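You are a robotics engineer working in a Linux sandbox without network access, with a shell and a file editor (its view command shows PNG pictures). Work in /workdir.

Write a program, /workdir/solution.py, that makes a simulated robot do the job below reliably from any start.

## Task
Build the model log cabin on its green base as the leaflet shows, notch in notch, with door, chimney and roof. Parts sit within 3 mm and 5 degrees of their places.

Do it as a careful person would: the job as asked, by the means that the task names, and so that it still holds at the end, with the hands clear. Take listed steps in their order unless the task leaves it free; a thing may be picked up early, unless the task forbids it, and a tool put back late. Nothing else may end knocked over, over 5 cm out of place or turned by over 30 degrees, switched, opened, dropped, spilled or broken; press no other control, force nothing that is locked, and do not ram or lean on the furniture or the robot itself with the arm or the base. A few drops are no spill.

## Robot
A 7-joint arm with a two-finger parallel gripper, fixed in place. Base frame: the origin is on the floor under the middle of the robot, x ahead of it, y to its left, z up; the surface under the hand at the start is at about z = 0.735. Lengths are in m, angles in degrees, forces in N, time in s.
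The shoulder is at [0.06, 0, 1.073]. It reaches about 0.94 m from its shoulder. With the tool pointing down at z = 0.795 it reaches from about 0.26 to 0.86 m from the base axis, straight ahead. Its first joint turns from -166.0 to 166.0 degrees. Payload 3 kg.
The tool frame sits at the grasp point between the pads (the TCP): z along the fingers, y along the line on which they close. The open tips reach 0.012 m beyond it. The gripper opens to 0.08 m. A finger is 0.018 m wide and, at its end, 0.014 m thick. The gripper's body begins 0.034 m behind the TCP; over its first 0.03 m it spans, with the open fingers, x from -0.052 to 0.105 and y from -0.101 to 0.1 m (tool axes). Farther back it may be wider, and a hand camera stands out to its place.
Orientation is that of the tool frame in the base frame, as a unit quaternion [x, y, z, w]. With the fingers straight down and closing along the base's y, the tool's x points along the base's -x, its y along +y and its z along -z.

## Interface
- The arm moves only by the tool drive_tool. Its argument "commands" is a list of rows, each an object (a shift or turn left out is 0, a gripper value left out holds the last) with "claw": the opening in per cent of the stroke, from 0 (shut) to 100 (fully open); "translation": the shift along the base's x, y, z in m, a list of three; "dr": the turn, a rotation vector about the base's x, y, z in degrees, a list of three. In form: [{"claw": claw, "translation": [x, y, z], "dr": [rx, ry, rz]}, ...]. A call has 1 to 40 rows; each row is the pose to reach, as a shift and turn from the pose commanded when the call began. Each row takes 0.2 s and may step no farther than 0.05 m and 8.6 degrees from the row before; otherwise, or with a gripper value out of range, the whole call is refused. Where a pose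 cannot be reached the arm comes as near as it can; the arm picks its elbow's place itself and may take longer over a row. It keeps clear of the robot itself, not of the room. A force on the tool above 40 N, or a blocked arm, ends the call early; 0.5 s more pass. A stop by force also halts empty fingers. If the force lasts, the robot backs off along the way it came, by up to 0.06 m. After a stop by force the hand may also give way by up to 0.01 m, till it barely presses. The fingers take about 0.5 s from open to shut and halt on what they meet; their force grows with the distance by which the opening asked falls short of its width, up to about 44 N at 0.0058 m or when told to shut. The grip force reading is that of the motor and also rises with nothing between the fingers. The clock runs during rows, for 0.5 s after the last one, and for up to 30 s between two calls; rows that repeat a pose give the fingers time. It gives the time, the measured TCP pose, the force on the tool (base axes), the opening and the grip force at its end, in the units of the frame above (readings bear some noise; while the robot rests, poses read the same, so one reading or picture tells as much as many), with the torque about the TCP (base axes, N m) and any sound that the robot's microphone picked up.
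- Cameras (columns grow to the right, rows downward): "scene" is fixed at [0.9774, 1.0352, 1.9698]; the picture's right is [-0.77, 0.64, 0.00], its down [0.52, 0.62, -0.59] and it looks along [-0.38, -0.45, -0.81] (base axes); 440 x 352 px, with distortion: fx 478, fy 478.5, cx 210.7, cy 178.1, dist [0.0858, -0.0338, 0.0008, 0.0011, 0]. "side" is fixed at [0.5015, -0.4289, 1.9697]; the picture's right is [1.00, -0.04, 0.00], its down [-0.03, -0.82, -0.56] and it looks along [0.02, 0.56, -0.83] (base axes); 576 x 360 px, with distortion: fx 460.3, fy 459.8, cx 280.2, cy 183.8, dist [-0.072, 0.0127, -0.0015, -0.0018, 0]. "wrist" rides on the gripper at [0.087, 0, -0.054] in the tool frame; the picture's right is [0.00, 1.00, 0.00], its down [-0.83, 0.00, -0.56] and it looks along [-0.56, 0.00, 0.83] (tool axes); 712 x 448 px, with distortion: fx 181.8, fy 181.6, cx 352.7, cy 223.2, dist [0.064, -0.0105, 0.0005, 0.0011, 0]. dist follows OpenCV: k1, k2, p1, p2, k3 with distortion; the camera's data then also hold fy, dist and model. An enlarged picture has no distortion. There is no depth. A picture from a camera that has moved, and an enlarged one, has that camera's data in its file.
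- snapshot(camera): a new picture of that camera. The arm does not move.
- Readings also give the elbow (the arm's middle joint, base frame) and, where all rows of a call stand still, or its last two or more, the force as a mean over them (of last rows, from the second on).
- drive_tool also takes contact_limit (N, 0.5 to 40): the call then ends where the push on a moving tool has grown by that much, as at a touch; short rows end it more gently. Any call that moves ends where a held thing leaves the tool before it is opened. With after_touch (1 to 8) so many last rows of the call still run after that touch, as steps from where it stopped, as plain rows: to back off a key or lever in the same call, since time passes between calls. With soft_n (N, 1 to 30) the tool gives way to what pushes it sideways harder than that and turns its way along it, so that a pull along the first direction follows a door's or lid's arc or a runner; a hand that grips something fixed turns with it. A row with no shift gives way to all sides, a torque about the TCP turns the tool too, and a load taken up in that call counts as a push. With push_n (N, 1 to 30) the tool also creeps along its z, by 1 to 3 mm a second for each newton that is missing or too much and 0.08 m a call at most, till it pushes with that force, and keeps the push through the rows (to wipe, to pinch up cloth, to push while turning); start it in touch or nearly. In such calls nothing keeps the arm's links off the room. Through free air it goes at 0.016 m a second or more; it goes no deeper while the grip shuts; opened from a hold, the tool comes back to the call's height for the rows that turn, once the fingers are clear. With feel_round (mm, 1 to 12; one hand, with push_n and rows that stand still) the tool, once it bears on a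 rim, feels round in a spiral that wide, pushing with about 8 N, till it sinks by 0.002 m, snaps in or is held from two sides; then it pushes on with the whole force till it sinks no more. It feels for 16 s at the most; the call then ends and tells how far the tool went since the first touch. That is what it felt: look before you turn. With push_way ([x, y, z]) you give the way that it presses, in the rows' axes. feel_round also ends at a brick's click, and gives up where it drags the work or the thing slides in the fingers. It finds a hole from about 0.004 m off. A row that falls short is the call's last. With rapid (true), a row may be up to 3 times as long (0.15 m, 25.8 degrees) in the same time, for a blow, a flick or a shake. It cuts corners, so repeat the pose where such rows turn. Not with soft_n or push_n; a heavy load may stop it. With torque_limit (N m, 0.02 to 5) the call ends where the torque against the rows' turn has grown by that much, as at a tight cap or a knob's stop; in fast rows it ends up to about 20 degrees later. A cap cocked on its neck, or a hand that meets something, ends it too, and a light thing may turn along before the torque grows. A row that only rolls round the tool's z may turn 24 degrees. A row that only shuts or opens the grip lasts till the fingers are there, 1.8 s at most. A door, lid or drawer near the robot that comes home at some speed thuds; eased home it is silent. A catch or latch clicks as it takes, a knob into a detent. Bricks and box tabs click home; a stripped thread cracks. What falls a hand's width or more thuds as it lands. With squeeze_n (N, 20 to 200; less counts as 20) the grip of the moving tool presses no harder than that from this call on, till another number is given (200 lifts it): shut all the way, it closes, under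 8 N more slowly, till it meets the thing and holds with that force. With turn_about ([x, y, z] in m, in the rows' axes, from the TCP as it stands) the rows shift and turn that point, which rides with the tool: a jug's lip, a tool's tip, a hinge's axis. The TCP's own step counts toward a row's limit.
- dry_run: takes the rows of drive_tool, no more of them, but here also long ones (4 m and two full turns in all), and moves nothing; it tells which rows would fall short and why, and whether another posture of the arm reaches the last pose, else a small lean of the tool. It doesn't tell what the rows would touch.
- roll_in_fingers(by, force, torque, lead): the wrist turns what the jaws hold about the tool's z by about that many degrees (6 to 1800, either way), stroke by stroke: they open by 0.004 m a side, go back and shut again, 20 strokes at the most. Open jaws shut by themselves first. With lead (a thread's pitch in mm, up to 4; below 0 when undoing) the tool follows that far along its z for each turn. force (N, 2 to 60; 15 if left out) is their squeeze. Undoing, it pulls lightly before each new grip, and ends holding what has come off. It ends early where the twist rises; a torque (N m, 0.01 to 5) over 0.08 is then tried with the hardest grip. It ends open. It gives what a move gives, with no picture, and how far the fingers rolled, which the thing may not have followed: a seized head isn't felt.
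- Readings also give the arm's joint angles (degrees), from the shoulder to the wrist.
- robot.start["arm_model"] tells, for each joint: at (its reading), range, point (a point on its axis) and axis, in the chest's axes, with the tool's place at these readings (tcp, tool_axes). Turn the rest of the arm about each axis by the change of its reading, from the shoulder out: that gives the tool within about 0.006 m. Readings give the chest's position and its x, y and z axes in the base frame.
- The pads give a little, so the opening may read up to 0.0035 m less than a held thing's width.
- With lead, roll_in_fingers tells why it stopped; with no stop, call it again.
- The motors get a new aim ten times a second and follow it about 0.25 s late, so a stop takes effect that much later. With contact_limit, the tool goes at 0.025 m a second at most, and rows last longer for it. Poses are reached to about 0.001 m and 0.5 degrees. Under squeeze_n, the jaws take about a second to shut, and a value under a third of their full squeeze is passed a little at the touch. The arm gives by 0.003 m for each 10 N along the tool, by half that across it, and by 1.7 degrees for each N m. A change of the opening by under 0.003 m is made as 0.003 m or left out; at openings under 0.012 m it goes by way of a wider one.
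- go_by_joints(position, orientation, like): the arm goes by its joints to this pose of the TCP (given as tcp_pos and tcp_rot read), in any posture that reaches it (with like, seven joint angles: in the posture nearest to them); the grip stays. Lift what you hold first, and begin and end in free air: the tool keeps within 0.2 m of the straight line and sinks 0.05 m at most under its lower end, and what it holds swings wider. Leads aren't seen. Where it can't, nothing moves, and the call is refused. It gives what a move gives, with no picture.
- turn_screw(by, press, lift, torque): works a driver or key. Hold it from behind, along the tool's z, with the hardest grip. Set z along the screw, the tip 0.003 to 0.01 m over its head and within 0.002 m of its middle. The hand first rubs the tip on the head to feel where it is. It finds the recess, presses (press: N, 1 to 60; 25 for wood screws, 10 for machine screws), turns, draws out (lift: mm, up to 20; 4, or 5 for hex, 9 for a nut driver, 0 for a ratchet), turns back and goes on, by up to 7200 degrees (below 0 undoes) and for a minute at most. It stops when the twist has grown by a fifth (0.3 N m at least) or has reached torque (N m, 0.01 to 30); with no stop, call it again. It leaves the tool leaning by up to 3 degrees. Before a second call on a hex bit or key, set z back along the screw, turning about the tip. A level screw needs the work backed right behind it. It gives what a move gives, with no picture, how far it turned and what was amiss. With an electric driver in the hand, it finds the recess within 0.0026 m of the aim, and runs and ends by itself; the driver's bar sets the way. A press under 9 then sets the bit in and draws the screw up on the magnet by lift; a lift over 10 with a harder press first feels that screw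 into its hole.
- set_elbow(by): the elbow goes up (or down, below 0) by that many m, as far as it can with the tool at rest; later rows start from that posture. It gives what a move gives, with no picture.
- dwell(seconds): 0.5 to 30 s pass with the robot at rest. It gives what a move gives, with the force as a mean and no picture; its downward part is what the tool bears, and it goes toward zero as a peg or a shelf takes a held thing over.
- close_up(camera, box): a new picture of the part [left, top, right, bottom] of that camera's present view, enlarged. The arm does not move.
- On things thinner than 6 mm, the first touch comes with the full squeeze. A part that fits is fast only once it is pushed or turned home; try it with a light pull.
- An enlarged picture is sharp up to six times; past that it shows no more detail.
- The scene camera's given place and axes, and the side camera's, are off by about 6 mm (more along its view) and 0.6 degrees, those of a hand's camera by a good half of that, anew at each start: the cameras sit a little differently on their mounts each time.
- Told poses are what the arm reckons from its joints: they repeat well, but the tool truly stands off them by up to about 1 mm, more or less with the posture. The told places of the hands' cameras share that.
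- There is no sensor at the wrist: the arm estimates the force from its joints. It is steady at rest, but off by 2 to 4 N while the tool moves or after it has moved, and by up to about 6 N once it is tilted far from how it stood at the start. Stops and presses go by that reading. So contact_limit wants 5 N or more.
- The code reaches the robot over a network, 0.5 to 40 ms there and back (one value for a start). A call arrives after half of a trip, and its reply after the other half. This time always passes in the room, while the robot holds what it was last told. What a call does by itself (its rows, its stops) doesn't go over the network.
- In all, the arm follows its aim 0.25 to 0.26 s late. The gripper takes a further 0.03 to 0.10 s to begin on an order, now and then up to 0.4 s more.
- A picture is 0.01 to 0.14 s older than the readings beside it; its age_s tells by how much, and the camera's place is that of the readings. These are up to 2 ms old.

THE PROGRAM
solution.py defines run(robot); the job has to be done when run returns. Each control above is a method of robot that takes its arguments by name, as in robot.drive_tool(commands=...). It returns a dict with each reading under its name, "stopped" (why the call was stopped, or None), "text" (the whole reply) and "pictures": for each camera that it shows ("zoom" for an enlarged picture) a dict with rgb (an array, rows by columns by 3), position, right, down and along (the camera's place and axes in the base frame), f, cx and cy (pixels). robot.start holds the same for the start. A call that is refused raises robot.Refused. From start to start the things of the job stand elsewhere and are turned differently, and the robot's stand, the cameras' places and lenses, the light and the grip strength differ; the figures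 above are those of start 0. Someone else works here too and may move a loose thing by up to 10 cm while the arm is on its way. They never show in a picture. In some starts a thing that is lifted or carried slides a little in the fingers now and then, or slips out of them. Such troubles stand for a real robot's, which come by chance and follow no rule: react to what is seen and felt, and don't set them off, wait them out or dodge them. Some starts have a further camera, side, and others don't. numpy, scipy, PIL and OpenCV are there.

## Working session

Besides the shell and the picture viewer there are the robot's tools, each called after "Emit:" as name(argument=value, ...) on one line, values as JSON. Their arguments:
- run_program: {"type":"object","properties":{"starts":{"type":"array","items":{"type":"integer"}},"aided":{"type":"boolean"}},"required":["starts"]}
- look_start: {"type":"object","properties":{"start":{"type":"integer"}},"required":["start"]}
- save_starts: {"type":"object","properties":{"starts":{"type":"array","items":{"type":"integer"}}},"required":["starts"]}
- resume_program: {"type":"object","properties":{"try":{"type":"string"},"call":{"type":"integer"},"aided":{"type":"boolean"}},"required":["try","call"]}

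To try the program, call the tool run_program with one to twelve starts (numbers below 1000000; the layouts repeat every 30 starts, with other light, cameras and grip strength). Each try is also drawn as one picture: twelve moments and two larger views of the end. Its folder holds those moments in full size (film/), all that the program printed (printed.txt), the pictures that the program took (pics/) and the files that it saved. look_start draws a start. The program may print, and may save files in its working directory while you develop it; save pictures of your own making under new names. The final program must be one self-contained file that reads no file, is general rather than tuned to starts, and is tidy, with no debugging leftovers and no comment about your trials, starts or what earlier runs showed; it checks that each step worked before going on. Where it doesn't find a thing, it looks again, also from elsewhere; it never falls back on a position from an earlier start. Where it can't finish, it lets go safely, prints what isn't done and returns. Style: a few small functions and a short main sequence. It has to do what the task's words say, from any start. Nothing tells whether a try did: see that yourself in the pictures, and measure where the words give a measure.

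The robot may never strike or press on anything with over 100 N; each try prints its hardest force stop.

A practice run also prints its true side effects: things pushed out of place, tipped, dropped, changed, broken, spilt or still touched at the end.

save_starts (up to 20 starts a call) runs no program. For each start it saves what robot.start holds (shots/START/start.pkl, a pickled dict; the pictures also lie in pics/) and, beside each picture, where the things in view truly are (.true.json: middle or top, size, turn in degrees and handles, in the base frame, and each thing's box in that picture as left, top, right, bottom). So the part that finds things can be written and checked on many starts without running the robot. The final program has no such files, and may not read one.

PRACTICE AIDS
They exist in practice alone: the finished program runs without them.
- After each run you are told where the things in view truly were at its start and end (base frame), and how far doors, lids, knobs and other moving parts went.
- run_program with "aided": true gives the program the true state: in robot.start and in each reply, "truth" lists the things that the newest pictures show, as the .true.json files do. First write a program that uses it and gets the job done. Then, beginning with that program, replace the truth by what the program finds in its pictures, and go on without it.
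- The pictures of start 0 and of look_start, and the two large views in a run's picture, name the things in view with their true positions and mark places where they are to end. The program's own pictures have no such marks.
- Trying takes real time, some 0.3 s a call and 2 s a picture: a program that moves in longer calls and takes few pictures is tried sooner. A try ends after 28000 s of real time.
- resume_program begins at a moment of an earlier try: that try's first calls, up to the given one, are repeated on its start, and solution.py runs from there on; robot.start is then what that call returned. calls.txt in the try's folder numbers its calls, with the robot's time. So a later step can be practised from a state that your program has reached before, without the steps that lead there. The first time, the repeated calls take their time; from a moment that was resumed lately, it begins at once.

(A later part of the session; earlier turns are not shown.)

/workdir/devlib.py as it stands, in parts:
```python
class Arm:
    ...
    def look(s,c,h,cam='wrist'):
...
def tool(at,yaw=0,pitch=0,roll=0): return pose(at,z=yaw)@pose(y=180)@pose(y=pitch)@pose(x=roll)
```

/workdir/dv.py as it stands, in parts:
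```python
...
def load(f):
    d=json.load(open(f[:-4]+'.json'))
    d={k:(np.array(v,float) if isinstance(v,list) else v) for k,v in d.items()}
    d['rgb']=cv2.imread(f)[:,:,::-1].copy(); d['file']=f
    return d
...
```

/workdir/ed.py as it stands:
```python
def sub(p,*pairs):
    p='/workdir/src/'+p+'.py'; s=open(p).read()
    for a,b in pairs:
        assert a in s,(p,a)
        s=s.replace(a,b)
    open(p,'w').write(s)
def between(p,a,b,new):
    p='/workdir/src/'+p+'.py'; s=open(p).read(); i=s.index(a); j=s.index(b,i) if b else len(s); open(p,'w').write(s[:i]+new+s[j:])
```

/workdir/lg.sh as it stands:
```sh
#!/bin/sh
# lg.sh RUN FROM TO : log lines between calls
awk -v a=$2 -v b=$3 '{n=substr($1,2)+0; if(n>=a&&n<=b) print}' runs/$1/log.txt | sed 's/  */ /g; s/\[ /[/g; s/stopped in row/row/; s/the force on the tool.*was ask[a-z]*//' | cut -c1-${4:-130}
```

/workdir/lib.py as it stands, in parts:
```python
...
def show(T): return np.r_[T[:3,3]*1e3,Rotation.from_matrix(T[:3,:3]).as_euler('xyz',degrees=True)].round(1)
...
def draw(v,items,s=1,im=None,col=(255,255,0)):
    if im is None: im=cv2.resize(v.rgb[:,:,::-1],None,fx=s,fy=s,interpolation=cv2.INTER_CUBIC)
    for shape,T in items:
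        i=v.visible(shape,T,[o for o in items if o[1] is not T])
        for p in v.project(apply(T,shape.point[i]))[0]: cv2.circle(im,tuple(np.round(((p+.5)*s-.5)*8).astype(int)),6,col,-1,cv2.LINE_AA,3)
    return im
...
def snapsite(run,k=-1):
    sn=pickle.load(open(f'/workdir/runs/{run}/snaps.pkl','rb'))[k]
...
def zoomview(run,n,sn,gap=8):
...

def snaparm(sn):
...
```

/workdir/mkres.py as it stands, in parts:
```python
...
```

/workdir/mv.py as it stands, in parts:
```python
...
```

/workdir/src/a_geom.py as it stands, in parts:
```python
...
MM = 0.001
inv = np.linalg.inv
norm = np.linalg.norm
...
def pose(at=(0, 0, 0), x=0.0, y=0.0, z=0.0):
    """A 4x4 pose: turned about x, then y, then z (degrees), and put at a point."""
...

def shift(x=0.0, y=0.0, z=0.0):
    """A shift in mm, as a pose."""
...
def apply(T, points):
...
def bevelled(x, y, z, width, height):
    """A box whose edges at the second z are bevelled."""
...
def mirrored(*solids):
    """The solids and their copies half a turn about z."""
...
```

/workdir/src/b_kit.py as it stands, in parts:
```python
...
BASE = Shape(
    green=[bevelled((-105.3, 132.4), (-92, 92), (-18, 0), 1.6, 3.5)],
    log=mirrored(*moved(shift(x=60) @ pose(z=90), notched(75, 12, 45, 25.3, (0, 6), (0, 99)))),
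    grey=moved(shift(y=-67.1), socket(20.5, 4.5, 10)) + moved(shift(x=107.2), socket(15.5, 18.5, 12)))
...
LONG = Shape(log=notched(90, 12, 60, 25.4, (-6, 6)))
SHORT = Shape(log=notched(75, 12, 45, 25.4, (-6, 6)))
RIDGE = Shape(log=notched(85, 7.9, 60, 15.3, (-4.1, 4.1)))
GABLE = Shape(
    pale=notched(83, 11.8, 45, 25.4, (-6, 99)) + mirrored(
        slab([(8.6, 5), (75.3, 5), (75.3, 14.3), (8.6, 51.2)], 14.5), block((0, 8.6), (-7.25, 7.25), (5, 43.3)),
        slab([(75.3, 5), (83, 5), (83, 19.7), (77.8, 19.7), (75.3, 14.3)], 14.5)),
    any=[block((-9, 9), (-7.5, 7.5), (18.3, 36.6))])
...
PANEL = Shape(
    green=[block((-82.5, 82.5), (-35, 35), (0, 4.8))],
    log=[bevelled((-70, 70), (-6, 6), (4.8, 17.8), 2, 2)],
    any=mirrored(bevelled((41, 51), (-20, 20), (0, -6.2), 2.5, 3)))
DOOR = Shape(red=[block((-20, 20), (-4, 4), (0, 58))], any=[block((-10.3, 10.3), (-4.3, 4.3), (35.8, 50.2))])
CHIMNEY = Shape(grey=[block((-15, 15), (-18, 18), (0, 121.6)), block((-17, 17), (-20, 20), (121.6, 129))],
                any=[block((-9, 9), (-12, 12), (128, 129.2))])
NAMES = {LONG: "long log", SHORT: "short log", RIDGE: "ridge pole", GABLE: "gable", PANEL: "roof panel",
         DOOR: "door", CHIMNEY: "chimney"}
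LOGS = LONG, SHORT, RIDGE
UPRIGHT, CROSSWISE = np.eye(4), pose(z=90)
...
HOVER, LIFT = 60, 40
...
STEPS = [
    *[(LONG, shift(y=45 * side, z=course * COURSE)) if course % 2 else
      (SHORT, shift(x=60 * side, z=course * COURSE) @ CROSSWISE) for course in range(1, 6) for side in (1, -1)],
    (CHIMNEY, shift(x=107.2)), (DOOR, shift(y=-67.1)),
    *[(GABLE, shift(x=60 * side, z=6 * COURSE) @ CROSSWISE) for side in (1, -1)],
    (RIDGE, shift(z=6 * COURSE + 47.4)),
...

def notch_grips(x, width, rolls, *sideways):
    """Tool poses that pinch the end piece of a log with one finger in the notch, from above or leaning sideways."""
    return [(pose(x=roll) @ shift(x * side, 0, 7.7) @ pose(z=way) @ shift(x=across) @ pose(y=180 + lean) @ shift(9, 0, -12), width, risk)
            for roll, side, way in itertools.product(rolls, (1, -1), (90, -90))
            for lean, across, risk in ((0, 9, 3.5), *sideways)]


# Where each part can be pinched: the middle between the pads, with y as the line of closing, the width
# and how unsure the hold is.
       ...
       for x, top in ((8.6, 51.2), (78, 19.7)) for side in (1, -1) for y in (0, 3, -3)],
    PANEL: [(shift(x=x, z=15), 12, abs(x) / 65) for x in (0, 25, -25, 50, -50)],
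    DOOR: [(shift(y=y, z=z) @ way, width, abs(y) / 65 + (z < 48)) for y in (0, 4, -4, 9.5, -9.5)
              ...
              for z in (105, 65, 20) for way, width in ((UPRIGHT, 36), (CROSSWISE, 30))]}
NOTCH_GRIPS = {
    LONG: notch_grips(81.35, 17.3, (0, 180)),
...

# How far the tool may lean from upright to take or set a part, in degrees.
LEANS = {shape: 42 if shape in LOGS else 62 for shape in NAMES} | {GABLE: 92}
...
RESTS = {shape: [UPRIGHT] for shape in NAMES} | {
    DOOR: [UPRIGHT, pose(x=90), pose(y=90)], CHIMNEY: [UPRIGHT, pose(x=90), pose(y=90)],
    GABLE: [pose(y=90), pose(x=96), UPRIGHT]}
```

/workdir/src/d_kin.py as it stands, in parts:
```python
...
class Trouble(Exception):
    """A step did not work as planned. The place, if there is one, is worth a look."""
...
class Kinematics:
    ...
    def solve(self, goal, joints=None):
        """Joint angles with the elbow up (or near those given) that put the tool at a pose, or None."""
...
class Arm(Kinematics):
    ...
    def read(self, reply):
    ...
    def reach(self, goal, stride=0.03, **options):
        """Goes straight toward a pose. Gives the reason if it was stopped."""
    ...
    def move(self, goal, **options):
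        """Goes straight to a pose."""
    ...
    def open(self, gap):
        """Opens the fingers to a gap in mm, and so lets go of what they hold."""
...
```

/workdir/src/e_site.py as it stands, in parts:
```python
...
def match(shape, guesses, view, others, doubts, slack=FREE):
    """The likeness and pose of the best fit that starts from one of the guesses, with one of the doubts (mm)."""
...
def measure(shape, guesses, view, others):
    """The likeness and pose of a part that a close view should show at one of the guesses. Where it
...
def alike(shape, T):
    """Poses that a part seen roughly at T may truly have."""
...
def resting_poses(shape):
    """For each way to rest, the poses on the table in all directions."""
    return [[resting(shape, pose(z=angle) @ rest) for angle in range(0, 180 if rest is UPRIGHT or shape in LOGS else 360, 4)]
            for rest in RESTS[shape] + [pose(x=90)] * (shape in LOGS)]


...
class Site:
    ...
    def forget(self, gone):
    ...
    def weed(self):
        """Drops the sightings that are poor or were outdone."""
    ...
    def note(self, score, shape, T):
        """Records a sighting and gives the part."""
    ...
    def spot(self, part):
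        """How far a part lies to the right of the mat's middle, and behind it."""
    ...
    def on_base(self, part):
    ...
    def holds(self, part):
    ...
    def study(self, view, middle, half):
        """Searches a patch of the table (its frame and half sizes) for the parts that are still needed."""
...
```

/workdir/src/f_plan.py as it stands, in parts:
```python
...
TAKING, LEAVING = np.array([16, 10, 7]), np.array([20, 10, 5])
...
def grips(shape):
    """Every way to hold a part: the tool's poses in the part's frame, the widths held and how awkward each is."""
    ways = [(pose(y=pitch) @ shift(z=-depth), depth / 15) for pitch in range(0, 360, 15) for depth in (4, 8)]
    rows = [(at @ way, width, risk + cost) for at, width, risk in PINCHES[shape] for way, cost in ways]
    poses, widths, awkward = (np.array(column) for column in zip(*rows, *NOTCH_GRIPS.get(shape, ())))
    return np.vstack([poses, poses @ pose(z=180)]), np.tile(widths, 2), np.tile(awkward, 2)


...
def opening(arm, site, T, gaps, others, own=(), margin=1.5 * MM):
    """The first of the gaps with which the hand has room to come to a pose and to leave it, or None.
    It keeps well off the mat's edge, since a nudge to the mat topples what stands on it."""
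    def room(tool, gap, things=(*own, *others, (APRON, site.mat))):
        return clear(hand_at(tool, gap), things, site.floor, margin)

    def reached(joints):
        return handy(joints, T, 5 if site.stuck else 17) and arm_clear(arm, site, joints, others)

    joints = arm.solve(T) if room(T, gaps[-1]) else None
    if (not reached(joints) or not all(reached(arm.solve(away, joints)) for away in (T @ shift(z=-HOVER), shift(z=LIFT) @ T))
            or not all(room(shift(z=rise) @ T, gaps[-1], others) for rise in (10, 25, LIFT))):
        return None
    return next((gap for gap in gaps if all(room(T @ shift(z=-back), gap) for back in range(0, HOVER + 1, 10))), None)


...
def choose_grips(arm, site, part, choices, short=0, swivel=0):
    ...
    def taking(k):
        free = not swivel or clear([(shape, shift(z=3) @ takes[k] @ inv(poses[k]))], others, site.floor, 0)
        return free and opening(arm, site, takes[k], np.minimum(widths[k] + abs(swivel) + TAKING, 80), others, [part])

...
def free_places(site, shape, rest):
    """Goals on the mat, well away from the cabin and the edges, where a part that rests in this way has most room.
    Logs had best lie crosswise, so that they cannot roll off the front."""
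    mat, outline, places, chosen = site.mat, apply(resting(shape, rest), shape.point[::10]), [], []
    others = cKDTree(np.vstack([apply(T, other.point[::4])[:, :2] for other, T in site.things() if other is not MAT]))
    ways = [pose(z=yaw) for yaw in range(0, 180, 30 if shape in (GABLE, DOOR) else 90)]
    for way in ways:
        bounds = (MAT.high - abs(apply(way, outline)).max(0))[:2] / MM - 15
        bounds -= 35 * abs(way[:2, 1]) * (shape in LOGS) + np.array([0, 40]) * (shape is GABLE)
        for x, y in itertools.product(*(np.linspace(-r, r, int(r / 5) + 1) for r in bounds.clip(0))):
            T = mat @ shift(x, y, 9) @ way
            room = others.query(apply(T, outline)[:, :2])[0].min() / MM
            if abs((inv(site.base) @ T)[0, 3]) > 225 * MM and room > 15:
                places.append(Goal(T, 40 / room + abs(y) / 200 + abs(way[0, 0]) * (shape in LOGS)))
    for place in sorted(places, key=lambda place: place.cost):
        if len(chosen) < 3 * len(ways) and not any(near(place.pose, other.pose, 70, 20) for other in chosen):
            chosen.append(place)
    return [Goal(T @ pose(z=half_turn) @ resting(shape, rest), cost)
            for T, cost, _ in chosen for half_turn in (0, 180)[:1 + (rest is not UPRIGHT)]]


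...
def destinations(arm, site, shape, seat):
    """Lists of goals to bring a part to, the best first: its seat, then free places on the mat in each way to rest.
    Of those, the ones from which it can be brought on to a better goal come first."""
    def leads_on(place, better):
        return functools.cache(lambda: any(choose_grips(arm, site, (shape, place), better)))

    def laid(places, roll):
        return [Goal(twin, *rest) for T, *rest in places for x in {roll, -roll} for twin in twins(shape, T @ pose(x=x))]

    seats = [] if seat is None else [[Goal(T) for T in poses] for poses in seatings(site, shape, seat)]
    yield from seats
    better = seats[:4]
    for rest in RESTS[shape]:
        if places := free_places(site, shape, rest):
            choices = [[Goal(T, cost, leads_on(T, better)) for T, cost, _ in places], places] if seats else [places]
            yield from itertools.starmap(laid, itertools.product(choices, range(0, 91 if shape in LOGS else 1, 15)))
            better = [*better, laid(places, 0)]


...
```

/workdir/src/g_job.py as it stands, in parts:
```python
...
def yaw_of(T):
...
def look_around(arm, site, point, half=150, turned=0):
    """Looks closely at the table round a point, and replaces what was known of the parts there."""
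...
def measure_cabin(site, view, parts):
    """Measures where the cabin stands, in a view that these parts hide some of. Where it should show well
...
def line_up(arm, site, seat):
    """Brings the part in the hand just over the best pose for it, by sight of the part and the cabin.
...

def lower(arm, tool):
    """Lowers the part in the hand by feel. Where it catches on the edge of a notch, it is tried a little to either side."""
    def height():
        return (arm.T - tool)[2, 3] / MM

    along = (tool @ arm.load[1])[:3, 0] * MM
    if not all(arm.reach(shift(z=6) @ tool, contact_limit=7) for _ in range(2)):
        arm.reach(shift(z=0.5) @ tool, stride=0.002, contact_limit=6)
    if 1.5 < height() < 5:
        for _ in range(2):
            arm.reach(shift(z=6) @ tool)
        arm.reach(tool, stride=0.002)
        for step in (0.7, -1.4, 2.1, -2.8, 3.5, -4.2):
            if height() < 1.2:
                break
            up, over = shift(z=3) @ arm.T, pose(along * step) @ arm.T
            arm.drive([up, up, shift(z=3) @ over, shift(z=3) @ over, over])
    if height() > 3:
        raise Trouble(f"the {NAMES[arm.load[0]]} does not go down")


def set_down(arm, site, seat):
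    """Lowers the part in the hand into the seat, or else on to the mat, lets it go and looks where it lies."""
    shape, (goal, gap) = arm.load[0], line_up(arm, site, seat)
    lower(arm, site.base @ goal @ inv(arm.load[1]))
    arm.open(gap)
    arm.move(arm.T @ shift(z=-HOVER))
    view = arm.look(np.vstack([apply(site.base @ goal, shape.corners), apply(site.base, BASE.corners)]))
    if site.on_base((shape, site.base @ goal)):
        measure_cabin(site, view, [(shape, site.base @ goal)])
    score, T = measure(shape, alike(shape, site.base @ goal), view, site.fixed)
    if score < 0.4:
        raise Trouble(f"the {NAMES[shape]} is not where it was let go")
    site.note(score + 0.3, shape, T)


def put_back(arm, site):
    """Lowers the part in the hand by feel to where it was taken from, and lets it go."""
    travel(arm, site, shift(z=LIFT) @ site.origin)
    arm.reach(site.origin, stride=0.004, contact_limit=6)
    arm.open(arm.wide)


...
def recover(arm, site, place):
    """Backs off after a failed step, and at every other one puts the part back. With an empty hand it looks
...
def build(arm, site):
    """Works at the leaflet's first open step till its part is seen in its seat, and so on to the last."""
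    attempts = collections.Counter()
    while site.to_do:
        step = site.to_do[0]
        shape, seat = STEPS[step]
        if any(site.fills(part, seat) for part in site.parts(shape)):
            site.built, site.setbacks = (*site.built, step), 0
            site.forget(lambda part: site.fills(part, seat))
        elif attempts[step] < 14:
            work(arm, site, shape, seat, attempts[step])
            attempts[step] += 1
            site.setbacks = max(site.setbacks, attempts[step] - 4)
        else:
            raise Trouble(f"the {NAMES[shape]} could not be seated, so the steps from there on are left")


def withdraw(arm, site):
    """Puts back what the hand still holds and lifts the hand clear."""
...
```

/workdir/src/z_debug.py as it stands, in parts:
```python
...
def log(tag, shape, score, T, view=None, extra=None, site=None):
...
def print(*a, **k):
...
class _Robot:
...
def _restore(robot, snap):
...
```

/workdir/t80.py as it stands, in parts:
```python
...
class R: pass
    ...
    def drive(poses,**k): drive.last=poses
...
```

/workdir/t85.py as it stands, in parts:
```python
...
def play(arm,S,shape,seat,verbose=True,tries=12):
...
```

View /workdir/runs/059_start236/film.png

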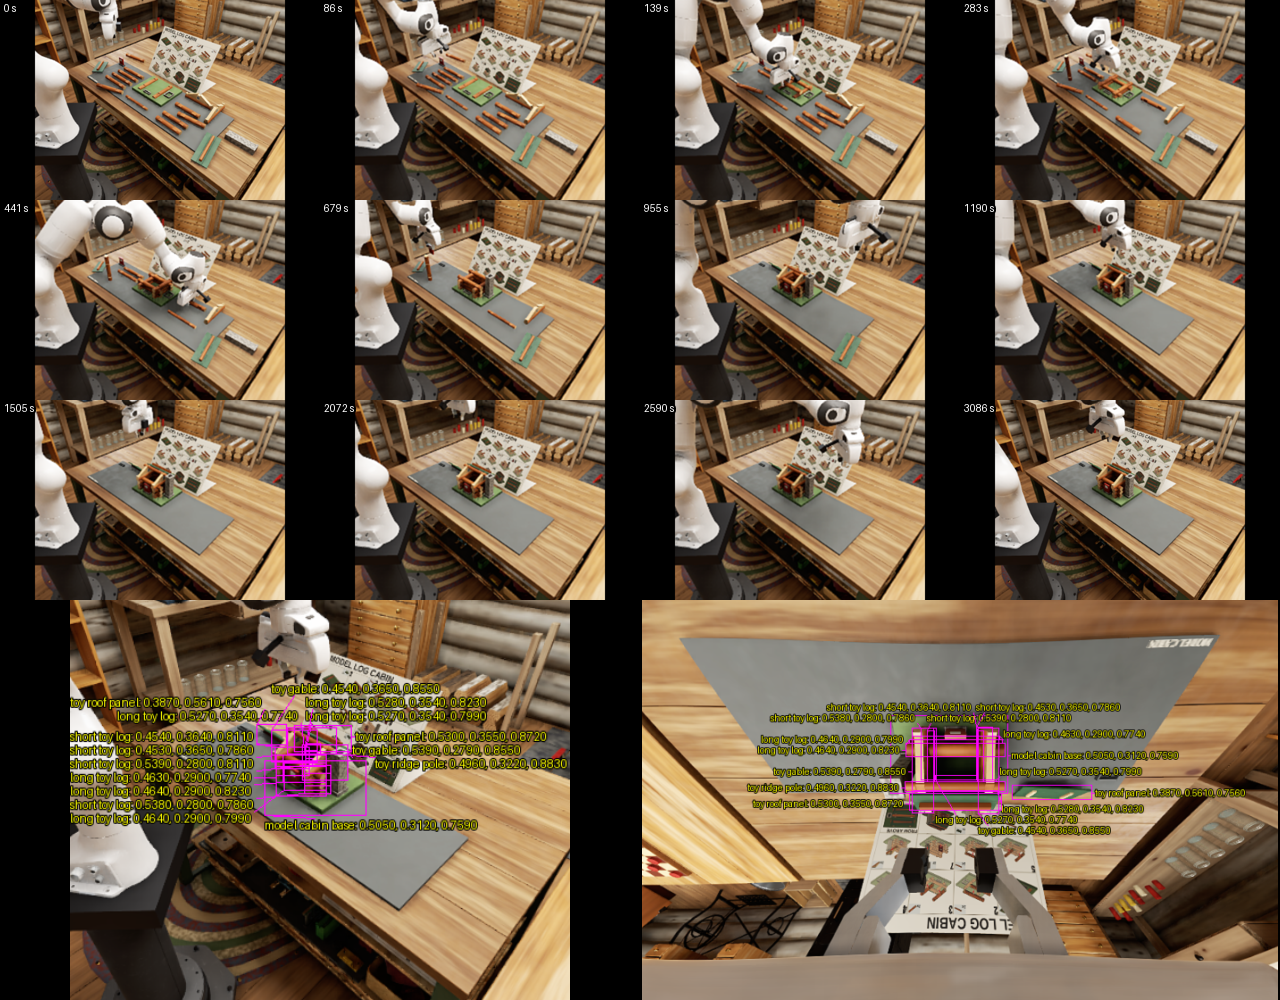

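```bash
cd /workdir && cat ov.py; python mv.py 059_start236 530 540; python ov.py 059_start236 130 131 raw; ./lg.sh 059_start236 0 500 170 | grep -v "shows\|base" | grep -B6 -A10 "chimney does not"
```

```text
# ov.py RUN picN... : overlay logged fits
exec(open('lib.py').read())
run=sys.argv[1]; s=int(run.split('start')[1]); L=pickle.load(open(f'runs/{run}/log.pkl','rb')); files=sorted(glob.glob(f'runs/{run}/pics/*zoom.png'),key=lambda p:(len(p),p))
if not glob.glob(f'runs/{run}/pics/000*') or len(files)>0 and int(os.path.basename(files[0])[:3])>20: files=files[int(os.environ.get('OFF',0)):]
ims=[]
for n in map(int,[a for a in sys.argv[2:] if a.isdigit()]):
    p=load(files[n]); v=View(p); v.rgb=p['rgb']; items=[]
    for tag,k,T,m,VT in L:
        if m==n: v.T=VT; items.append((globals()[k],T))
    im=draw(v,items if 'raw' not in sys.argv else [],1); cv2.putText(im,str(n),(5,20),0,.7,(255,255,255),2); ims.append(im)
W=1500; k=1 if len(ims)==1 else 2 if len(ims)<5 else 3; w=W//k
ims=[cv2.resize(i,None,fx=min(w/i.shape[1],w*.8/i.shape[0]),fy=min(w/i.shape[1],w*.8/i.shape[0]),interpolation=cv2.INTER_AREA) for i in ims]
h=max(i.shape[0] for i in ims); out=np.zeros((h*-(-len(ims)//k),W,3),np.uint8)
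for n,i in enumerate(ims): out[n//k*h:n//k*h+i.shape[0],n%k*w:n%k*w+i.shape[1]]=i
cv2.imwrite('tmp/ov.png',out)
c530 drive 820.2 [-467, -68, 2] [-180, -5, -49] [85, 40, -1, 108, 0, 37, -1] [0.4, 0.2, 0.8] 0.0278
c531 drive 821.1 [-467, -68, 2] [-180, -5, -49] [85, 40, -1, 108, 0, 37, -1] [0.6, 0.3, 0.9] 0.0115
c532 drive 822.6 [-467, -68, 42] [-180, -5, -49] [85, 35, 0, 110, 0, 41, -1] [1.4, 0.5, 0.4] 0.0115
c534 drive 824.5 [-466, -68, 167] [-180, -5, -49] [84, 22, 1, 109, -1, 54, -1] [-0.8, 0.6, -0.5] 0.0115
c535 drive 829.6 [-248, 43, 163] [168, -12, -23] [63, 28, -2, 99, -1, 70, -49] [-0.2, 0.4, 0.9] 0.0
c536 drive 830.5 [-248, 43, 164] [168, -12, -23] [64, 28, -2, 99, -1, 70, -49] [-0.2, 0.5, 1.4] 0.0
c537 drive 831.4 [-248, 43, 164] [168, -12, -23] [64, 28, -2, 99, -1, 70, -49] [-0.2, 0.5, 1.3] 0.0281
c538 drive 832.7 [-254, 59, 221] [168, -12, -23] [63, 27, -2, 91, -1, 78, -49] [-2.3, -1.3, -0.8] 0.0281
c539 go_by 834.5 [-248, 43, 260] [-180, 0, -74] [64, 12, -2, 110, 1, 58, 0] [0.1, -0.1, 1.6] 0.0281
c378 take chimney 0 [210.9 -19.1 3.1 -179.7 0.9 -0.2] [-4. 0. 105. -0. 90. 0.] 
c381 load chimney 0.63 [314.7 -20.4 37.1 -13.6 88.8 165.8] [0. -0.1 0. -0.3 0.1 0.5] pic97
c383 load chimney 0.63 [313.8 -20. 24.8 144.2 89.3 -36.4] [-0.7 -0.1 0.2 -0.4 0.2 -0. ] pic98
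c385 ! drive_tool row 2:  [-0.5, 0.3, 2.0] 0.0355 []
c386 ! drive_tool row 2:  [0.8, 0.9, 0.9] 0.0355 []
c386 down chimney 0 [313.4 -19.4 10.6 -33.9 89.7 146. ] [-0.5 -0.3 -12.2 0.2 -0.3 -0.2] 
c386 Trying again: the chimney does not go down
c391 load chimney 0.67 [314.9 -19.4 11.1 47.6 89. -132.1] [1.1 0.4 12.2 -0.7 -0.8 -0.3] pic99
c393 load chimney 0.73 [314.5 -20.7 23.4 -78.3 89.5 101. ] [0.6 -0.1 -0.6 0.4 -0.3 -0. ] pic100
c396 down chimney 0 [313.7 -20.2 -0.1 90.1 89.7 -90.5] [-0.1 -0.3 -0.9 -0.3 0. 0.3] 
c399 seated chimney 0.67 [312.7 -20.1 -2.9 -26.5 88.9 152.8] [1.9 0.3 1.1 0.5 -0.9 -0.5] pic101
c403 sight chimney 0.69 [311.8 -19.9 -3.9 -6.2 88. 173.2] pic102
c405 take chimney 0 [202.9 -18.4 6.6 -179.6 -28.1 -0.8] [-6.9 0. 109. 180. 60. 180. ] 
c408 load chimney 0.68 [311.8 -20. 36.7 -22.4 88.6 156.9] [0.2 0. 0.9 0.1 0.7 0.2] pic103
c413 load chimney 0.52 [106.9 1.4 24.8 -0.4 -0.1 179.8] [0.5 -0.2 -0.1 0.4 -0.1 0.1] pic104
c416 down chimney 0 [108.2 0.3 0.8 -0. 0.1 179.7] [-0.8 -0.4 -0.9 0.1 0.1 0. ] 
c419 seated chimney 0.7 [108.9 0.6 0.5 -0.1 1.3 179.5] [-2.1 -0.7 0.8 -0.1 1.3 -0.4] pic105
```

View /workdir/tmp/ov.png

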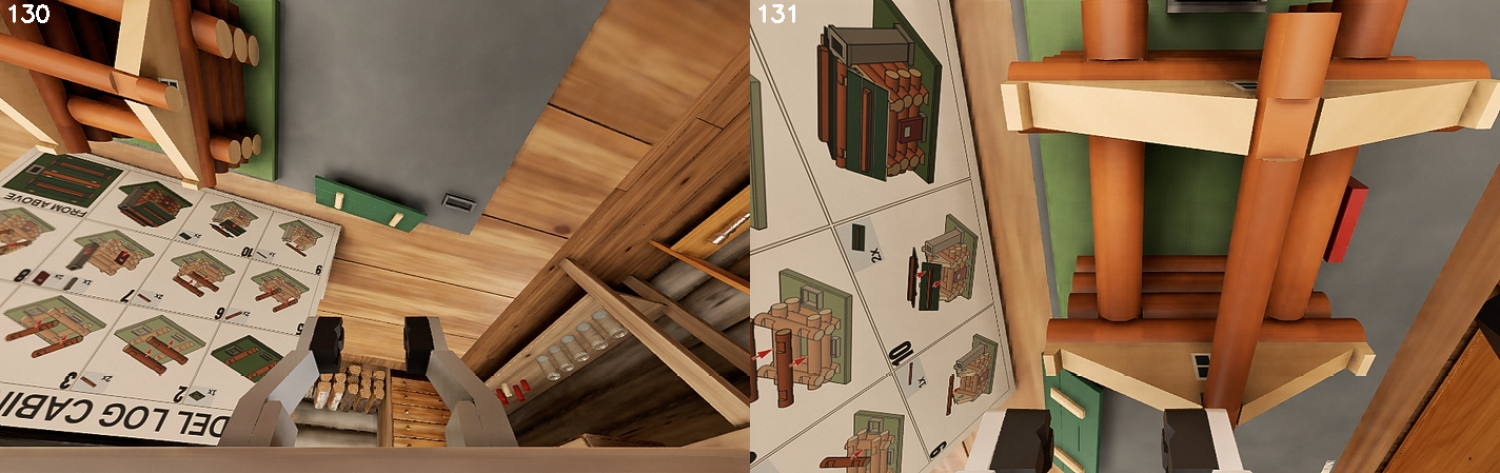

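```bash
cd /workdir && cat > t94.py <<'E'
import glob,re,numpy as np,collections
np.set_printoptions(suppress=True,linewidth=200)
D=collections.defaultdict(list)
for f in sorted(glob.glob('runs/0[45]*/log.txt')):
    if int(f[5:8])<46: continue
    last=None
    for l in open(f):
        m=re.match(r'c(\d+) (down|seated|load) ([a-z ]+) ([\d.]+) \[(.*?)\] \[(.*?)\]',l)
        if not m: continue
        c,tag,name,sc=int(m[1]),m[2],m[3],float(m[4]); a,b=(np.array(m[k].split(),float) for k in (5,6))
        if tag=='load': cl=c
        if tag=='down': last=(c-cl,a,b)
        if tag=='seated' and last and abs(a[0])<115 and abs(a[1])<75: D[name].append((f[5:-8],last[0],-last[2][2],last[2][4],a,b))
for name,rows in D.items():
    b=np.array([r[5] for r in rows]); h=np.array([r[2] for r in rows]); ok=(abs(b[:,3:]).max(1)<4)&(np.linalg.norm(b[:,:3],axis=1)<2.5)
    print(name,len(rows),ok.sum(),'h',np.percentile(h[ok],[5,50,95,100]).round(1),'dz',np.percentile(b[ok,2],[0,5,50,95,100]).round(1),'|pitch|',np.percentile(abs(b[ok,4]),[50,95,99,100]).round(1),'|roll|',np.percentile(abs(b[ok,3]),[50,95,100]).round(1))
for r in D['ridge pole']:
    if r[1]>3 or r[2]>.85 or abs(r[5][4])>.35: print(r[0],r[1],r[2],r[3],r[5])
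for n in ('long log','short log','gable'):
  for r in D[n]:
    if abs(r[5][4])>.7 and abs(r[5][3])<4: print(n,r[0],r[1],r[2],r[3],r[5])
E
python t94.py
```

```text
long log 532 493 h [0.1 0.6 1.2 1.5] dz [-1.3 -0.4  0.   0.6  1.3] |pitch| [0.1 0.4 0.6 0.9] |roll| [0.9 2.7 3.9]
short log 344 339 h [0.2 0.6 1.2 1.5] dz [-1.  -0.3  0.3  0.9  2.1] |pitch| [0.2 0.7 1.1 1.7] |roll| [0.8 2.7 3.8]
chimney 91 75 h [0.3 0.9 1.4 1.8] dz [-0.4  0.4  0.8  1.3  1.8] |pitch| [0.1 0.6 1.5 1.9] |roll| [0.2 0.8 1. ]
door 78 78 h [0.4 0.7 1.3 1.4] dz [-0.9 -0.6 -0.1  0.6  0.9] |pitch| [0.1 0.2 0.2 0.2] |roll| [1.1 1.4 1.5]
gable 142 139 h [0.  0.5 1.2 3.5] dz [-1.2 -1.1 -0.6  0.   0.6] |pitch| [0.1 0.3 0.6 0.9] |roll| [0.1 0.2 0.4]
ridge pole 70 58 h [0.4 0.8 1.3 3.9] dz [-1.2 -0.2  0.5  1.6  1.9] |pitch| [0.3 1.  1.5 1.7] |roll| [1.4 3.5 3.8]
roof panel 124 108 h [-0.1  0.5  1.1  1.4] dz [-1.2 -0.7 -0.1  0.6  1. ] |pitch| [0.2 0.6 0.8 1. ] |roll| [0.3 0.6 1.4]
046_start44 3 1.2 -0.2 [-0.3  0.4  0.7 -4.3  0.4  0.1]
046_start44 3 1.0 -0.0 [-0.3 -0.7  1.  -1.9  0.6 -0.3]
046_start46 3 1.3 0.1 [-0.2 -0.7  2.8  3.4 -1.4 -0.2]
046_start46 6 0.9 0.1 [-0.4 -0.   0.7  1.6  0.3 -0.2]
046_start48 3 1.0 0.3 [-0.2 -0.3  0.4  0.2 -0.1 -0. ]
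046_start61 7 1.1 0.0 [ 0.4  1.1  1.1  1.3 -0.6  0.3]
046_start63 7 0.7 0.4 [ 0.6  0.3  0.3 -0.5  0.2  0.2]
046_start65 7 0.6 -0.1 [-0.1  0.5  1.8  1.2 -1.4  0. ]
046_start68 7 1.0 -0.1 [ 0.2 -0.5  0.3 -0.6  0.5  0.1]
047_start84 3 0.9 -0.0 [ 0.1 -0.8  0.5  2.7 -0.   0. ]
047_start86 3 0.8 0.0 [ 0.  -0.8  1.3 -0.5 -1.  -0.1]
047_start88 3 0.8 0.0 [-0.3 -0.8  0.5 -2.3 -0.5  0.2]
048_start137 3 1.3 0.0 [-0.4 -0.2  0.2 -0.5 -0.   0.3]
048_start145 3 0.5 0.2 [ 0.5  0.2  1.2  0.1 -0.5  0.2]
048_start148 6 1.0 0.1 [ 1.5 -0.2  1.5 -2.8 -0.5 -0.3]
050_start201 6 1.0 0.3 [ 0.1 -0.1  0.5  0.5 -0.3  0.3]
050_start203 11 3.9 0.0 [-0.1  0.   0.6  1.6 -0.1 -0.3]
050_start205 3 0.6 -0.2 [-0.1  0.1  0.7  1.8 -0.4 -0.3]
050_start206 7 3.8 -0.1 [ 2.3 -0.2  3.2 -0.5 -1.6 -0.1]
050_start206 7 0.5 0.3 [ 0.4  0.1  1.   1.2 -0.5 -0.3]
050_start209 6 0.2 -0.6 [ 0.2  0.3  0.5 -1.3 -0.1  0.1]
051_start200 6 0.4 -0.2 [-0.5 -0.1  1.3 -2.   0.6  0.1]
051_start204 3 0.5 0.0 [-1.4  9.2  0.3 -5.8  0.6  6.4]
051_start207 3 0.9 0.2 [-0.2 -0.2  1.  -1.   0.6 -0.4]
051_start208 6 1.0 0.2 [-0.1 -0.7  0.8 -2.4 -0.4 -0.2]
051_start213 3 0.7 -0.1 [ -0.6   2.8   2.6 -17.3  -0.7   2.2]
051_start213 6 0.5 -0.5 [-0.4  0.2  0.1  2.4 -0.1 -0. ]
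051_start214 3 0.9 0.3 [-0.1  0.4  0.3  1.2  0.1  0.4]
051_start215 6 0.9 0.2 [-0.1  0.2  0.7  3.8 -0.5 -0.3]
051_start216 3 0.9 0.0 [ 0.2  0.2  0.5 -1.4 -0.2 -0.2]
051_start217 3 1.0 0.1 [ 0.3  0.2 -0.2  2.5  0.2  0.1]
054_start219 6 0.4 -0.1 [-0.3 -0.   0.2 -1.8 -0.2  0. ]
054_start221 12 2.5 0.3 [-2.8 -0.4  4.8 -0.2  0.5 -0.4]
054_start221 8 1.0 0.2 [ 0.1 -0.6  0.3  3.5  0.4 -0.1]
054_start223 3 0.9 0.2 [ 0.1  0.4  0.5 -1.9  0.1 -0.2]
054_start225 3 0.3 0.2 [-0.  -0.7  0.6  1.4  0.4 -0.2]
054_start226 6 0.4 -0.0 [-0.8 -0.1  1.5 -2.8  0.6 -0.1]
054_start227 3 0.9 -0.2 [ 0.2  0.2  0.8  2.1 -0.6 -0.2]
054_start228 3 1.0 0.2 [ 0.4  0.4  0.7  0.3 -0.2 -0.2]
054_start229 3 1.2 -0.2 [-0.2  0.4  0.2 -2.5 -0.4 -0.3]
054_start230 7 0.4 -0.6 [ 0.  -0.3  0.2 -0.2  0.  -0.3]
057_start121 6 0.1 0.2 [ 0.4 -1.3  0.6 -0.8  0.6  1.3]
057_start15 6 0.7 -0.0 [-0.5 -0.3  0.9  1.5  0.5  0.2]
058_start21 7 0.9 0.2 [ 1.3 -0.3 -1.2  0.5  0.6  0.1]
059_start231 6 0.8 0.1 [ 0.5  0.4  0.5 -1.6 -0.1  0. ]
059_start232 3 0.6 0.1 [ 0.1  0.1  0.6 -4.2  0.5 -0.1]
059_start234 9 -0.1 0.3 [ 0.3  0.1 -1.8 12.8 -0.2  0.4]
059_start235 6 1.2 0.4 [ 0.2 -0.1  1.9 -0.1 -1.7 -0.3]
059_start237 3 0.8 -0.2 [-0.2  0.6  1.  -2.7  0.6 -0.2]
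059_start238 3 1.0 -0.2 [ 0.   0.4  1.2 -5.1 -0.9  0.3]
059_start239 3 0.4 -0.1 [ 0.6 -0.3  1.9  2.2 -1.  -0.2]
059_start240 3 1.0 -0.0 [ 0.1 -0.2  0.6 -4.1 -0.1  0.1]
059_start241 3 1.5 -0.3 [0.5 0.2 1.6 0.9 1.3 0. ]
059_start242 3 1.3 -0.0 [ 0.6  0.3  1.  -3.8 -0.3 -0.3]
long log 051_start200 3 0.6 -0.1 [ 1.4  0.3  3.4 -1.2 -1.5  0.2]
long log 051_start215 3 1.5 0.0 [ 0.1  0.4  1.   1.1 -0.9 -0.3]
short log 046_start65 3 -0.1 0.1 [-0.  -0.   1.   0.5 -1.1 -0. ]
short log 046_start68 3 0.7 0.2 [ 0.  -0.2  1.1  0.8 -1.   0.1]
short log 048_start124 3 0.5 -0.2 [ 0.7  0.4  0.6  0.6 -0.8  0.2]
short log 048_start130 3 0.8 -0.1 [ 0.4  0.5  0.4 -0.   0.8 -0.1]
short log 050_start205 3 0.8 0.0 [ 0.6  0.1  0.9  0.  -1.   0.2]
short log 050_start208 3 0.6 0.1 [ 0.5  0.2  1.2  0.1 -1.1  0.1]
short log 050_start208 3 0.9 -0.1 [ 0.6  0.3  1.2  2.4 -0.8  0. ]
short log 051_start204 3 1.3 -0.3 [ 0.2  0.9  1.3  3.1 -1.   0.3]
short log 051_start207 3 1.2 0.1 [ 0.1 -0.3  1.1  1.5 -0.8  0.3]
short log 051_start212 3 0.6 0.1 [-0.1 -0.3  2.1 -0.6 -1.7 -0.3]
short log 051_start215 3 1.1 -0.1 [-0.3 -0.9  1.1 -3.8 -0.9 -0.3]
short log 051_start215 3 0.8 0.1 [-0.4  0.6  1.6 -0.2 -1.5  0.2]
short log 051_start216 3 0.4 0.0 [ 0.   0.3  1.   3.7 -0.9  0.3]
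short log 054_start223 3 0.8 -0.1 [ 1.4 -0.2  1.2 -0.7 -0.8 -0.1]
short log 054_start223 3 0.2 -0.0 [ 1.4 -1.2  1.7 -1.2 -1.  -0.3]
short log 057_start15 3 0.7 0.2 [ 0.2 -0.3  1.  -2.4 -0.8  0.1]
short log 059_start232 3 0.8 0.1 [ 0.  -0.6  0.9 -2.8 -0.8  0.3]
gable 046_start63 3 0.9 -0.0 [ 1.1  0.4  2.3  0.4 -1.4 -0.2]
gable 051_start204 3 1.3 0.2 [ 1.3  0.7 -0.5  0.2 -0.9 -0.6]
```

```bash
cd /workdir && export OMP_NUM_THREADS=1 OPENBLAS_NUM_THREADS=1 && cat > tmp/e.py <<'E'
from ed import *
between('b_kit','def notch_grips(','# Where each part can be pinched','''def tip_grips(x, z, width, rolls, *sideways):
    """Tool poses that pinch a low piece at +-x lengthwise with the fingertips at z, from above or leaning sideways."""
    return [(pose(x=roll) @ shift(x * side, 0, z) @ pose(z=way) @ shift(x=across) @ pose(y=180 + lean) @ shift(9, 0, -12), width, risk)
            for roll, side, way in itertools.product(rolls, (1, -1), (90, -90))
            for lean, across, risk in ((0, 9, 3.5), *sideways)]


''')
between('b_kit','NOTCH_GRIPS = {','# How far the tool may lean','''
# Logs and gables can also be held with a finger in a notch, and an overturned panel by a cleat.
TIP_GRIPS = {
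    LONG: tip_grips(81.35, 7.7, 17.3, (0, 180)),
    SHORT: tip_grips(66.35, 7.7, 17.3, (0, 180)),
    GABLE: tip_grips(70.35, 7.7, 25.3, [180], (85, -5, 3.5), (90, -6, 3.5), (85, -0.5, 3.8), (90, -1, 3.8)),
    PANEL: tip_grips(46, 1.55, 10, [180], (15, 5, 4), (30, 3, 4.5))}

''')
sub('b_kit',('''    PANEL: [(shift(x=x, z=15), 12, abs(x) / 65) for x in (0, 25, -25, 50, -50)],''',
'''    PANEL: [(shift(x=x, z=15), 12, abs(x) / 65) for x in (0, 25, -25, 50, -50)] + [(shift(x=x, z=2.4), 70, 4) for x in (70, -70)],'''),
('''    any=mirrored(bevelled((41, 51)''','''    pale=mirrored(bevelled((41, 51)'''),
('''    GABLE: [pose(y=90), pose(x=96), UPRIGHT]}''','''    GABLE: [pose(y=90), pose(x=96), UPRIGHT], PANEL: [UPRIGHT, pose(x=180)]}

# An overturned panel may also be stood on its end at such a slant that it tips the right way up.
SETTINGS = RESTS | {PANEL: [UPRIGHT, pose(y=45), pose(y=60), pose(y=75), pose(x=180)]}'''))
sub('f_plan',('NOTCH_GRIPS','TIP_GRIPS'),('for rest in RESTS[shape]:\n        if places','for rest in SETTINGS[shape]:\n        if places'),
('30 if shape in (GABLE, DOOR) else 90','90 if shape in (*LOGS, CHIMNEY) else 30'),
('np.minimum(widths[k] + abs(swivel) + TAKING, 80)','widths[k] + abs(swivel) + TAKING'),
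('''    joints = arm.solve(T) if room(T, gaps[-1]) else None''','''    gaps = np.minimum(gaps, 80)
    joints = arm.solve(T) if room(T, gaps[-1]) else None'''))
sub('e_site',('for angle in range(0, 180 if rest is UPRIGHT or shape in LOGS else 360, 4)','for angle in range(0, 180 if abs(rest[2, 2]) > 0.9 or shape in LOGS else 360, 4)'))
between('g_job','def lower(arm, tool):','def put_back(','''def lower(arm, tool):
    """Lowers the part in the hand by feel. Where it catches on the edge of a notch, it is tried a little to either side.
    The ridge pole is always worked to and fro, since it can hang up at one end without being felt."""
    def height():
        return (arm.T - tool)[2, 3] / MM

    def tap(step):
        up, over = shift(z=3) @ arm.T, pose((tool @ held)[:3, 0] * step * MM) @ arm.T
        arm.drive([up, up, shift(z=3) @ over, shift(z=3) @ over, over])

    shape, held = arm.load
    if not all(arm.reach(shift(z=6) @ tool, contact_limit=7) for _ in range(2)):
        arm.reach(shift(z=0.5) @ tool, stride=0.002, contact_limit=6)
    if height() < 5 and (height() > 1.5 or shape is RIDGE):
        for _ in range(2):
            arm.reach(shift(z=6) @ tool)
        arm.reach(tool, stride=0.002)
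        for step in itertools.takewhile(lambda _: height() > 1.2, (0.7, -1.4, 2.1, -2.8, 3.5, -4.2)):
            tap(step)
        for step in (0.8, -1.6, 2.4, -3.2, 1.6) if shape is RIDGE else ():
            tap(step)
    if height() > 3:
        raise Trouble(f"the {NAMES[shape]} does not go down")


def set_down(arm, site, seat):
    """Lowers the part in the hand into the seat, or else on to the mat, lets it go and looks where it lies."""
    shape, (goal, gap) = arm.load[0], line_up(arm, site, seat)
    lower(arm, site.base @ goal @ inv(arm.load[1]))
    arm.open(gap)
    arm.move(arm.T @ shift(z=-HOVER))
    if shape is PANEL and abs(goal[2, 0]) > 0.5:
        look_around(arm, site, (site.base @ goal)[:3, 3])
        return
    view = arm.look(np.vstack([apply(site.base @ goal, shape.corners), apply(site.base, BASE.corners)]))
    if site.on_base((shape, site.base @ goal)):
        measure_cabin(site, view, [(shape, site.base @ goal)])
    score, T = measure(shape, alike(shape, site.base @ goal), view, site.fixed)
    if score < 0.4:
        raise Trouble(f"the {NAMES[shape]} is not where it was let go")
    site.note(score + 0.3, shape, T)


''')
E
PYTHONPATH=. python tmp/e.py
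cat > t95.py <<'E'
__name__='x'; exec(open('t85.py').read())
run='059_start236'; snaps=pickle.load(open(f'runs/{run}/snaps.pkl','rb')); print([(s['calls'],s['built']) for s in snaps])
S,sn=snapsite(run,15); arm=snaparm(sn); B=inv(S.base)
S.forget(lambda p:(B@p[1])[0,3]<0)
v=zoomview(run,130,sn,28); middle=pose((*v.tool[:2,3],S.floor),z=yaw_of(S.base)); t=time.time()
S.study(v,middle,(150,150)); print(time.time()-t)
for sc,p in S.sightings: print(round(sc,2),show(B@p[1]),S.holds(p))
S.weed(); S.forget(lambda p:(B@p[1])[0,3]>0); S.setbacks=1
cv2.imwrite('tmp/ov.png',draw(v,S.loose,2))
print(play(arm,S,PANEL,STEPS[15][1],True,4))
E
python t95.py
```

```text
[(28, 0), (51, 1), (73, 2), (136, 3), (157, 4), (178, 5), (227, 6), (248, 7), (292, 8), (313, 9), (342, 10), (419, 11), (457, 12), (480, 13), (501, 14), (523, 15), (640, 16)]
0.5962762832641602
0.69 [ 459.6 -156.   -15.4    3.3   -4.3  100. ] True
0.26 [-244.3  103.2    2.7 -169.1    5.7  173.5] True
0.2 [-245.1  152.5   -3.1  178.9    3.9   85.3] False
0.18 [-157.    95.3   21.5 -174.6   -4.9 -179. ] FalseTraceback (most recent call last):
  File "/workdir/t95.py", line 10, in <module>
    print(play(arm,S,PANEL,STEPS[15][1],True,4))
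          ~~~~^^^^^^^^^^^^^^^^^^^^^^^^^^^^^^^^^
  File "<string>", line 6, in play
  File "/workdir/src/g_job.py", line 394, in choose_move
    last = [part for part in site.neighbours(wanted[0], 0.11) if part[0] is not shape] if site.setbacks else []
                                             ~~~~~~^^^
IndexError: list index out of range
```

```bash
cd /workdir && export OMP_NUM_THREADS=1 OPENBLAS_NUM_THREADS=1 && cat > tmp/e.py <<'E'
from ed import *
sub('b_kit',('PANEL: [UPRIGHT, pose(x=180)]}','PANEL: [UPRIGHT, pose(x=160)]}'))
sub('e_site',('180 if abs(rest[2, 2]) > 0.9 or shape','180 if rest is UPRIGHT or shape'))
E
PYTHONPATH=. python tmp/e.py; python t95.py
```

```text
[(28, 0), (51, 1), (73, 2), (136, 3), (157, 4), (178, 5), (227, 6), (248, 7), (292, 8), (313, 9), (342, 10), (419, 11), (457, 12), (480, 13), (501, 14), (523, 15), (640, 16)]
0.7338337898254395
0.69 [ 459.6 -156.   -15.4    3.3   -4.3  100. ] True
0.54 [-245.9   93.8   -1.   142.8   -0.2   -3.9] True
0.19 [-243.8  153.3   -2.8  177.4    2.    86.5] False
0.2 [-154.7   98.8    8.4  163.2   -4.6    2.2] False
   PANEL [-246.   94.   -1.  143.   -0.   -4.] swivel 0 grip [-46.   1. -16.  -0. -30.  90.] gap 26 lean 7 -> [-326.  -48.   -0.  180.    0.   30.] 7s
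   PANEL [-326.  -48.   -0.  180.    0.   30.] swivel 0 grip [-73.   0.  -0.   0.  45.   0.] gap 80 lean 45 -> [-352.  -50.   54.    0.   60.  150.] 4s
   PANEL [-352.  -50.   54.    0.   60.  150.] swivel 0 grip [ -4.   0.  22. 180.  30. 180.] gap 28 lean 30 -> [  0.  43. 106.  29.   0. 180.] 0s
(True, ['P', 'P', 'P'])
```

View /workdir/tmp/ov.png

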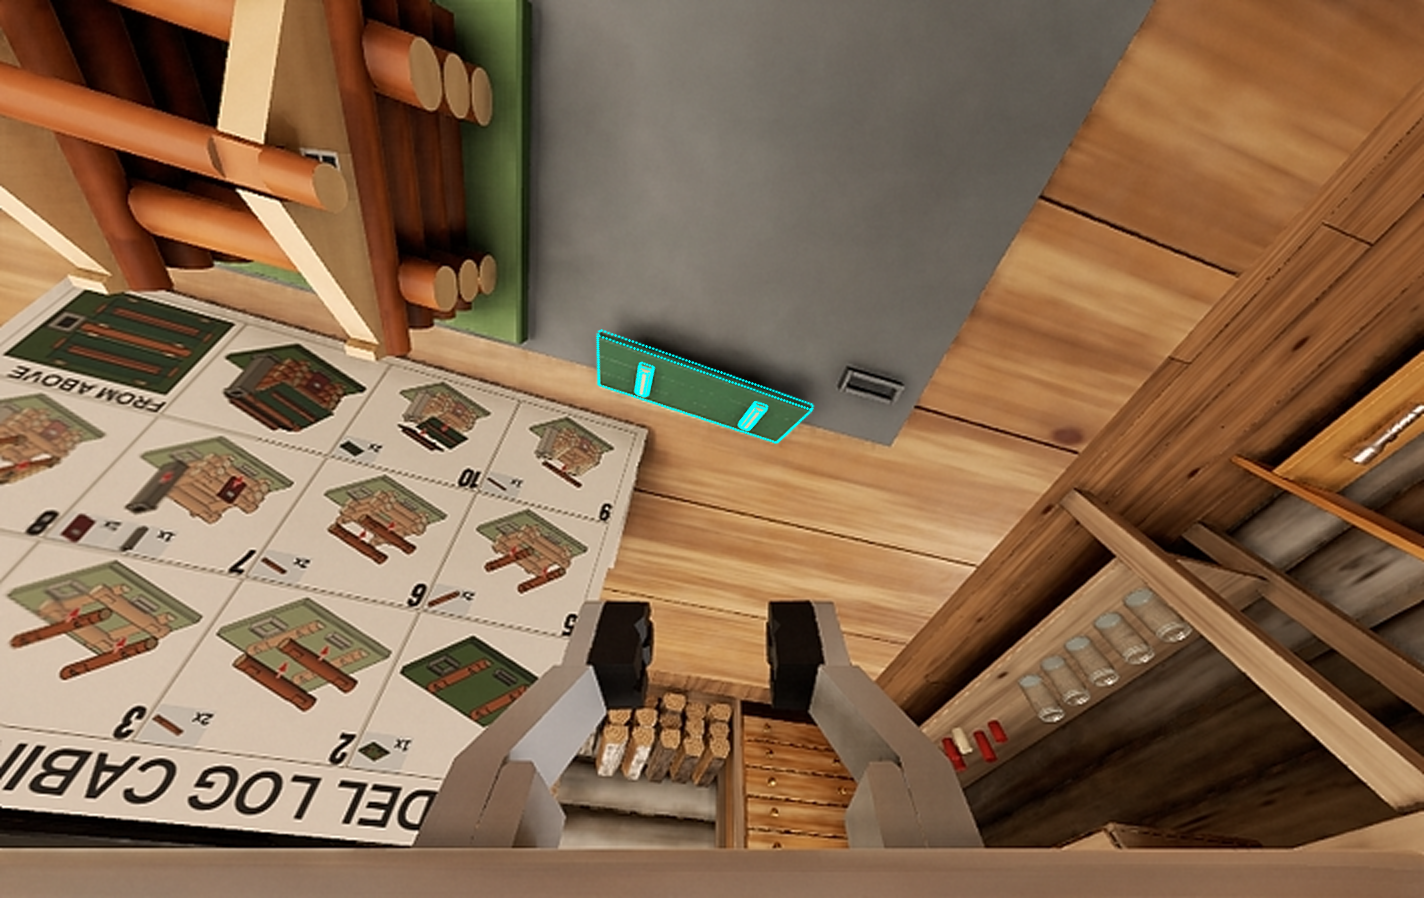

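```bash
cd /workdir && cat > exp_rec.py <<'E'

def run(robot):
    arm, site = _restore(_Robot(robot), _SNAP)
    site.forget(lambda p: site.spot(p)[0] < 0)
    site.setbacks, arm.wide = 1, 28
    try:
        recover(arm, site, None)
        build(arm, site)
    except Trouble as e:
        print('Not done', e)
    withdraw(arm, site)
E
sed -i 's/elif attempts\[step\] < 14/elif attempts[step] < 7/' src/g_job.py; python mkres.py 059_start236 535 exp_rec.py; sed -i 's/elif attempts\[step\] < 7/elif attempts[step] < 14/' src/g_job.py
```

```text
523 15
```

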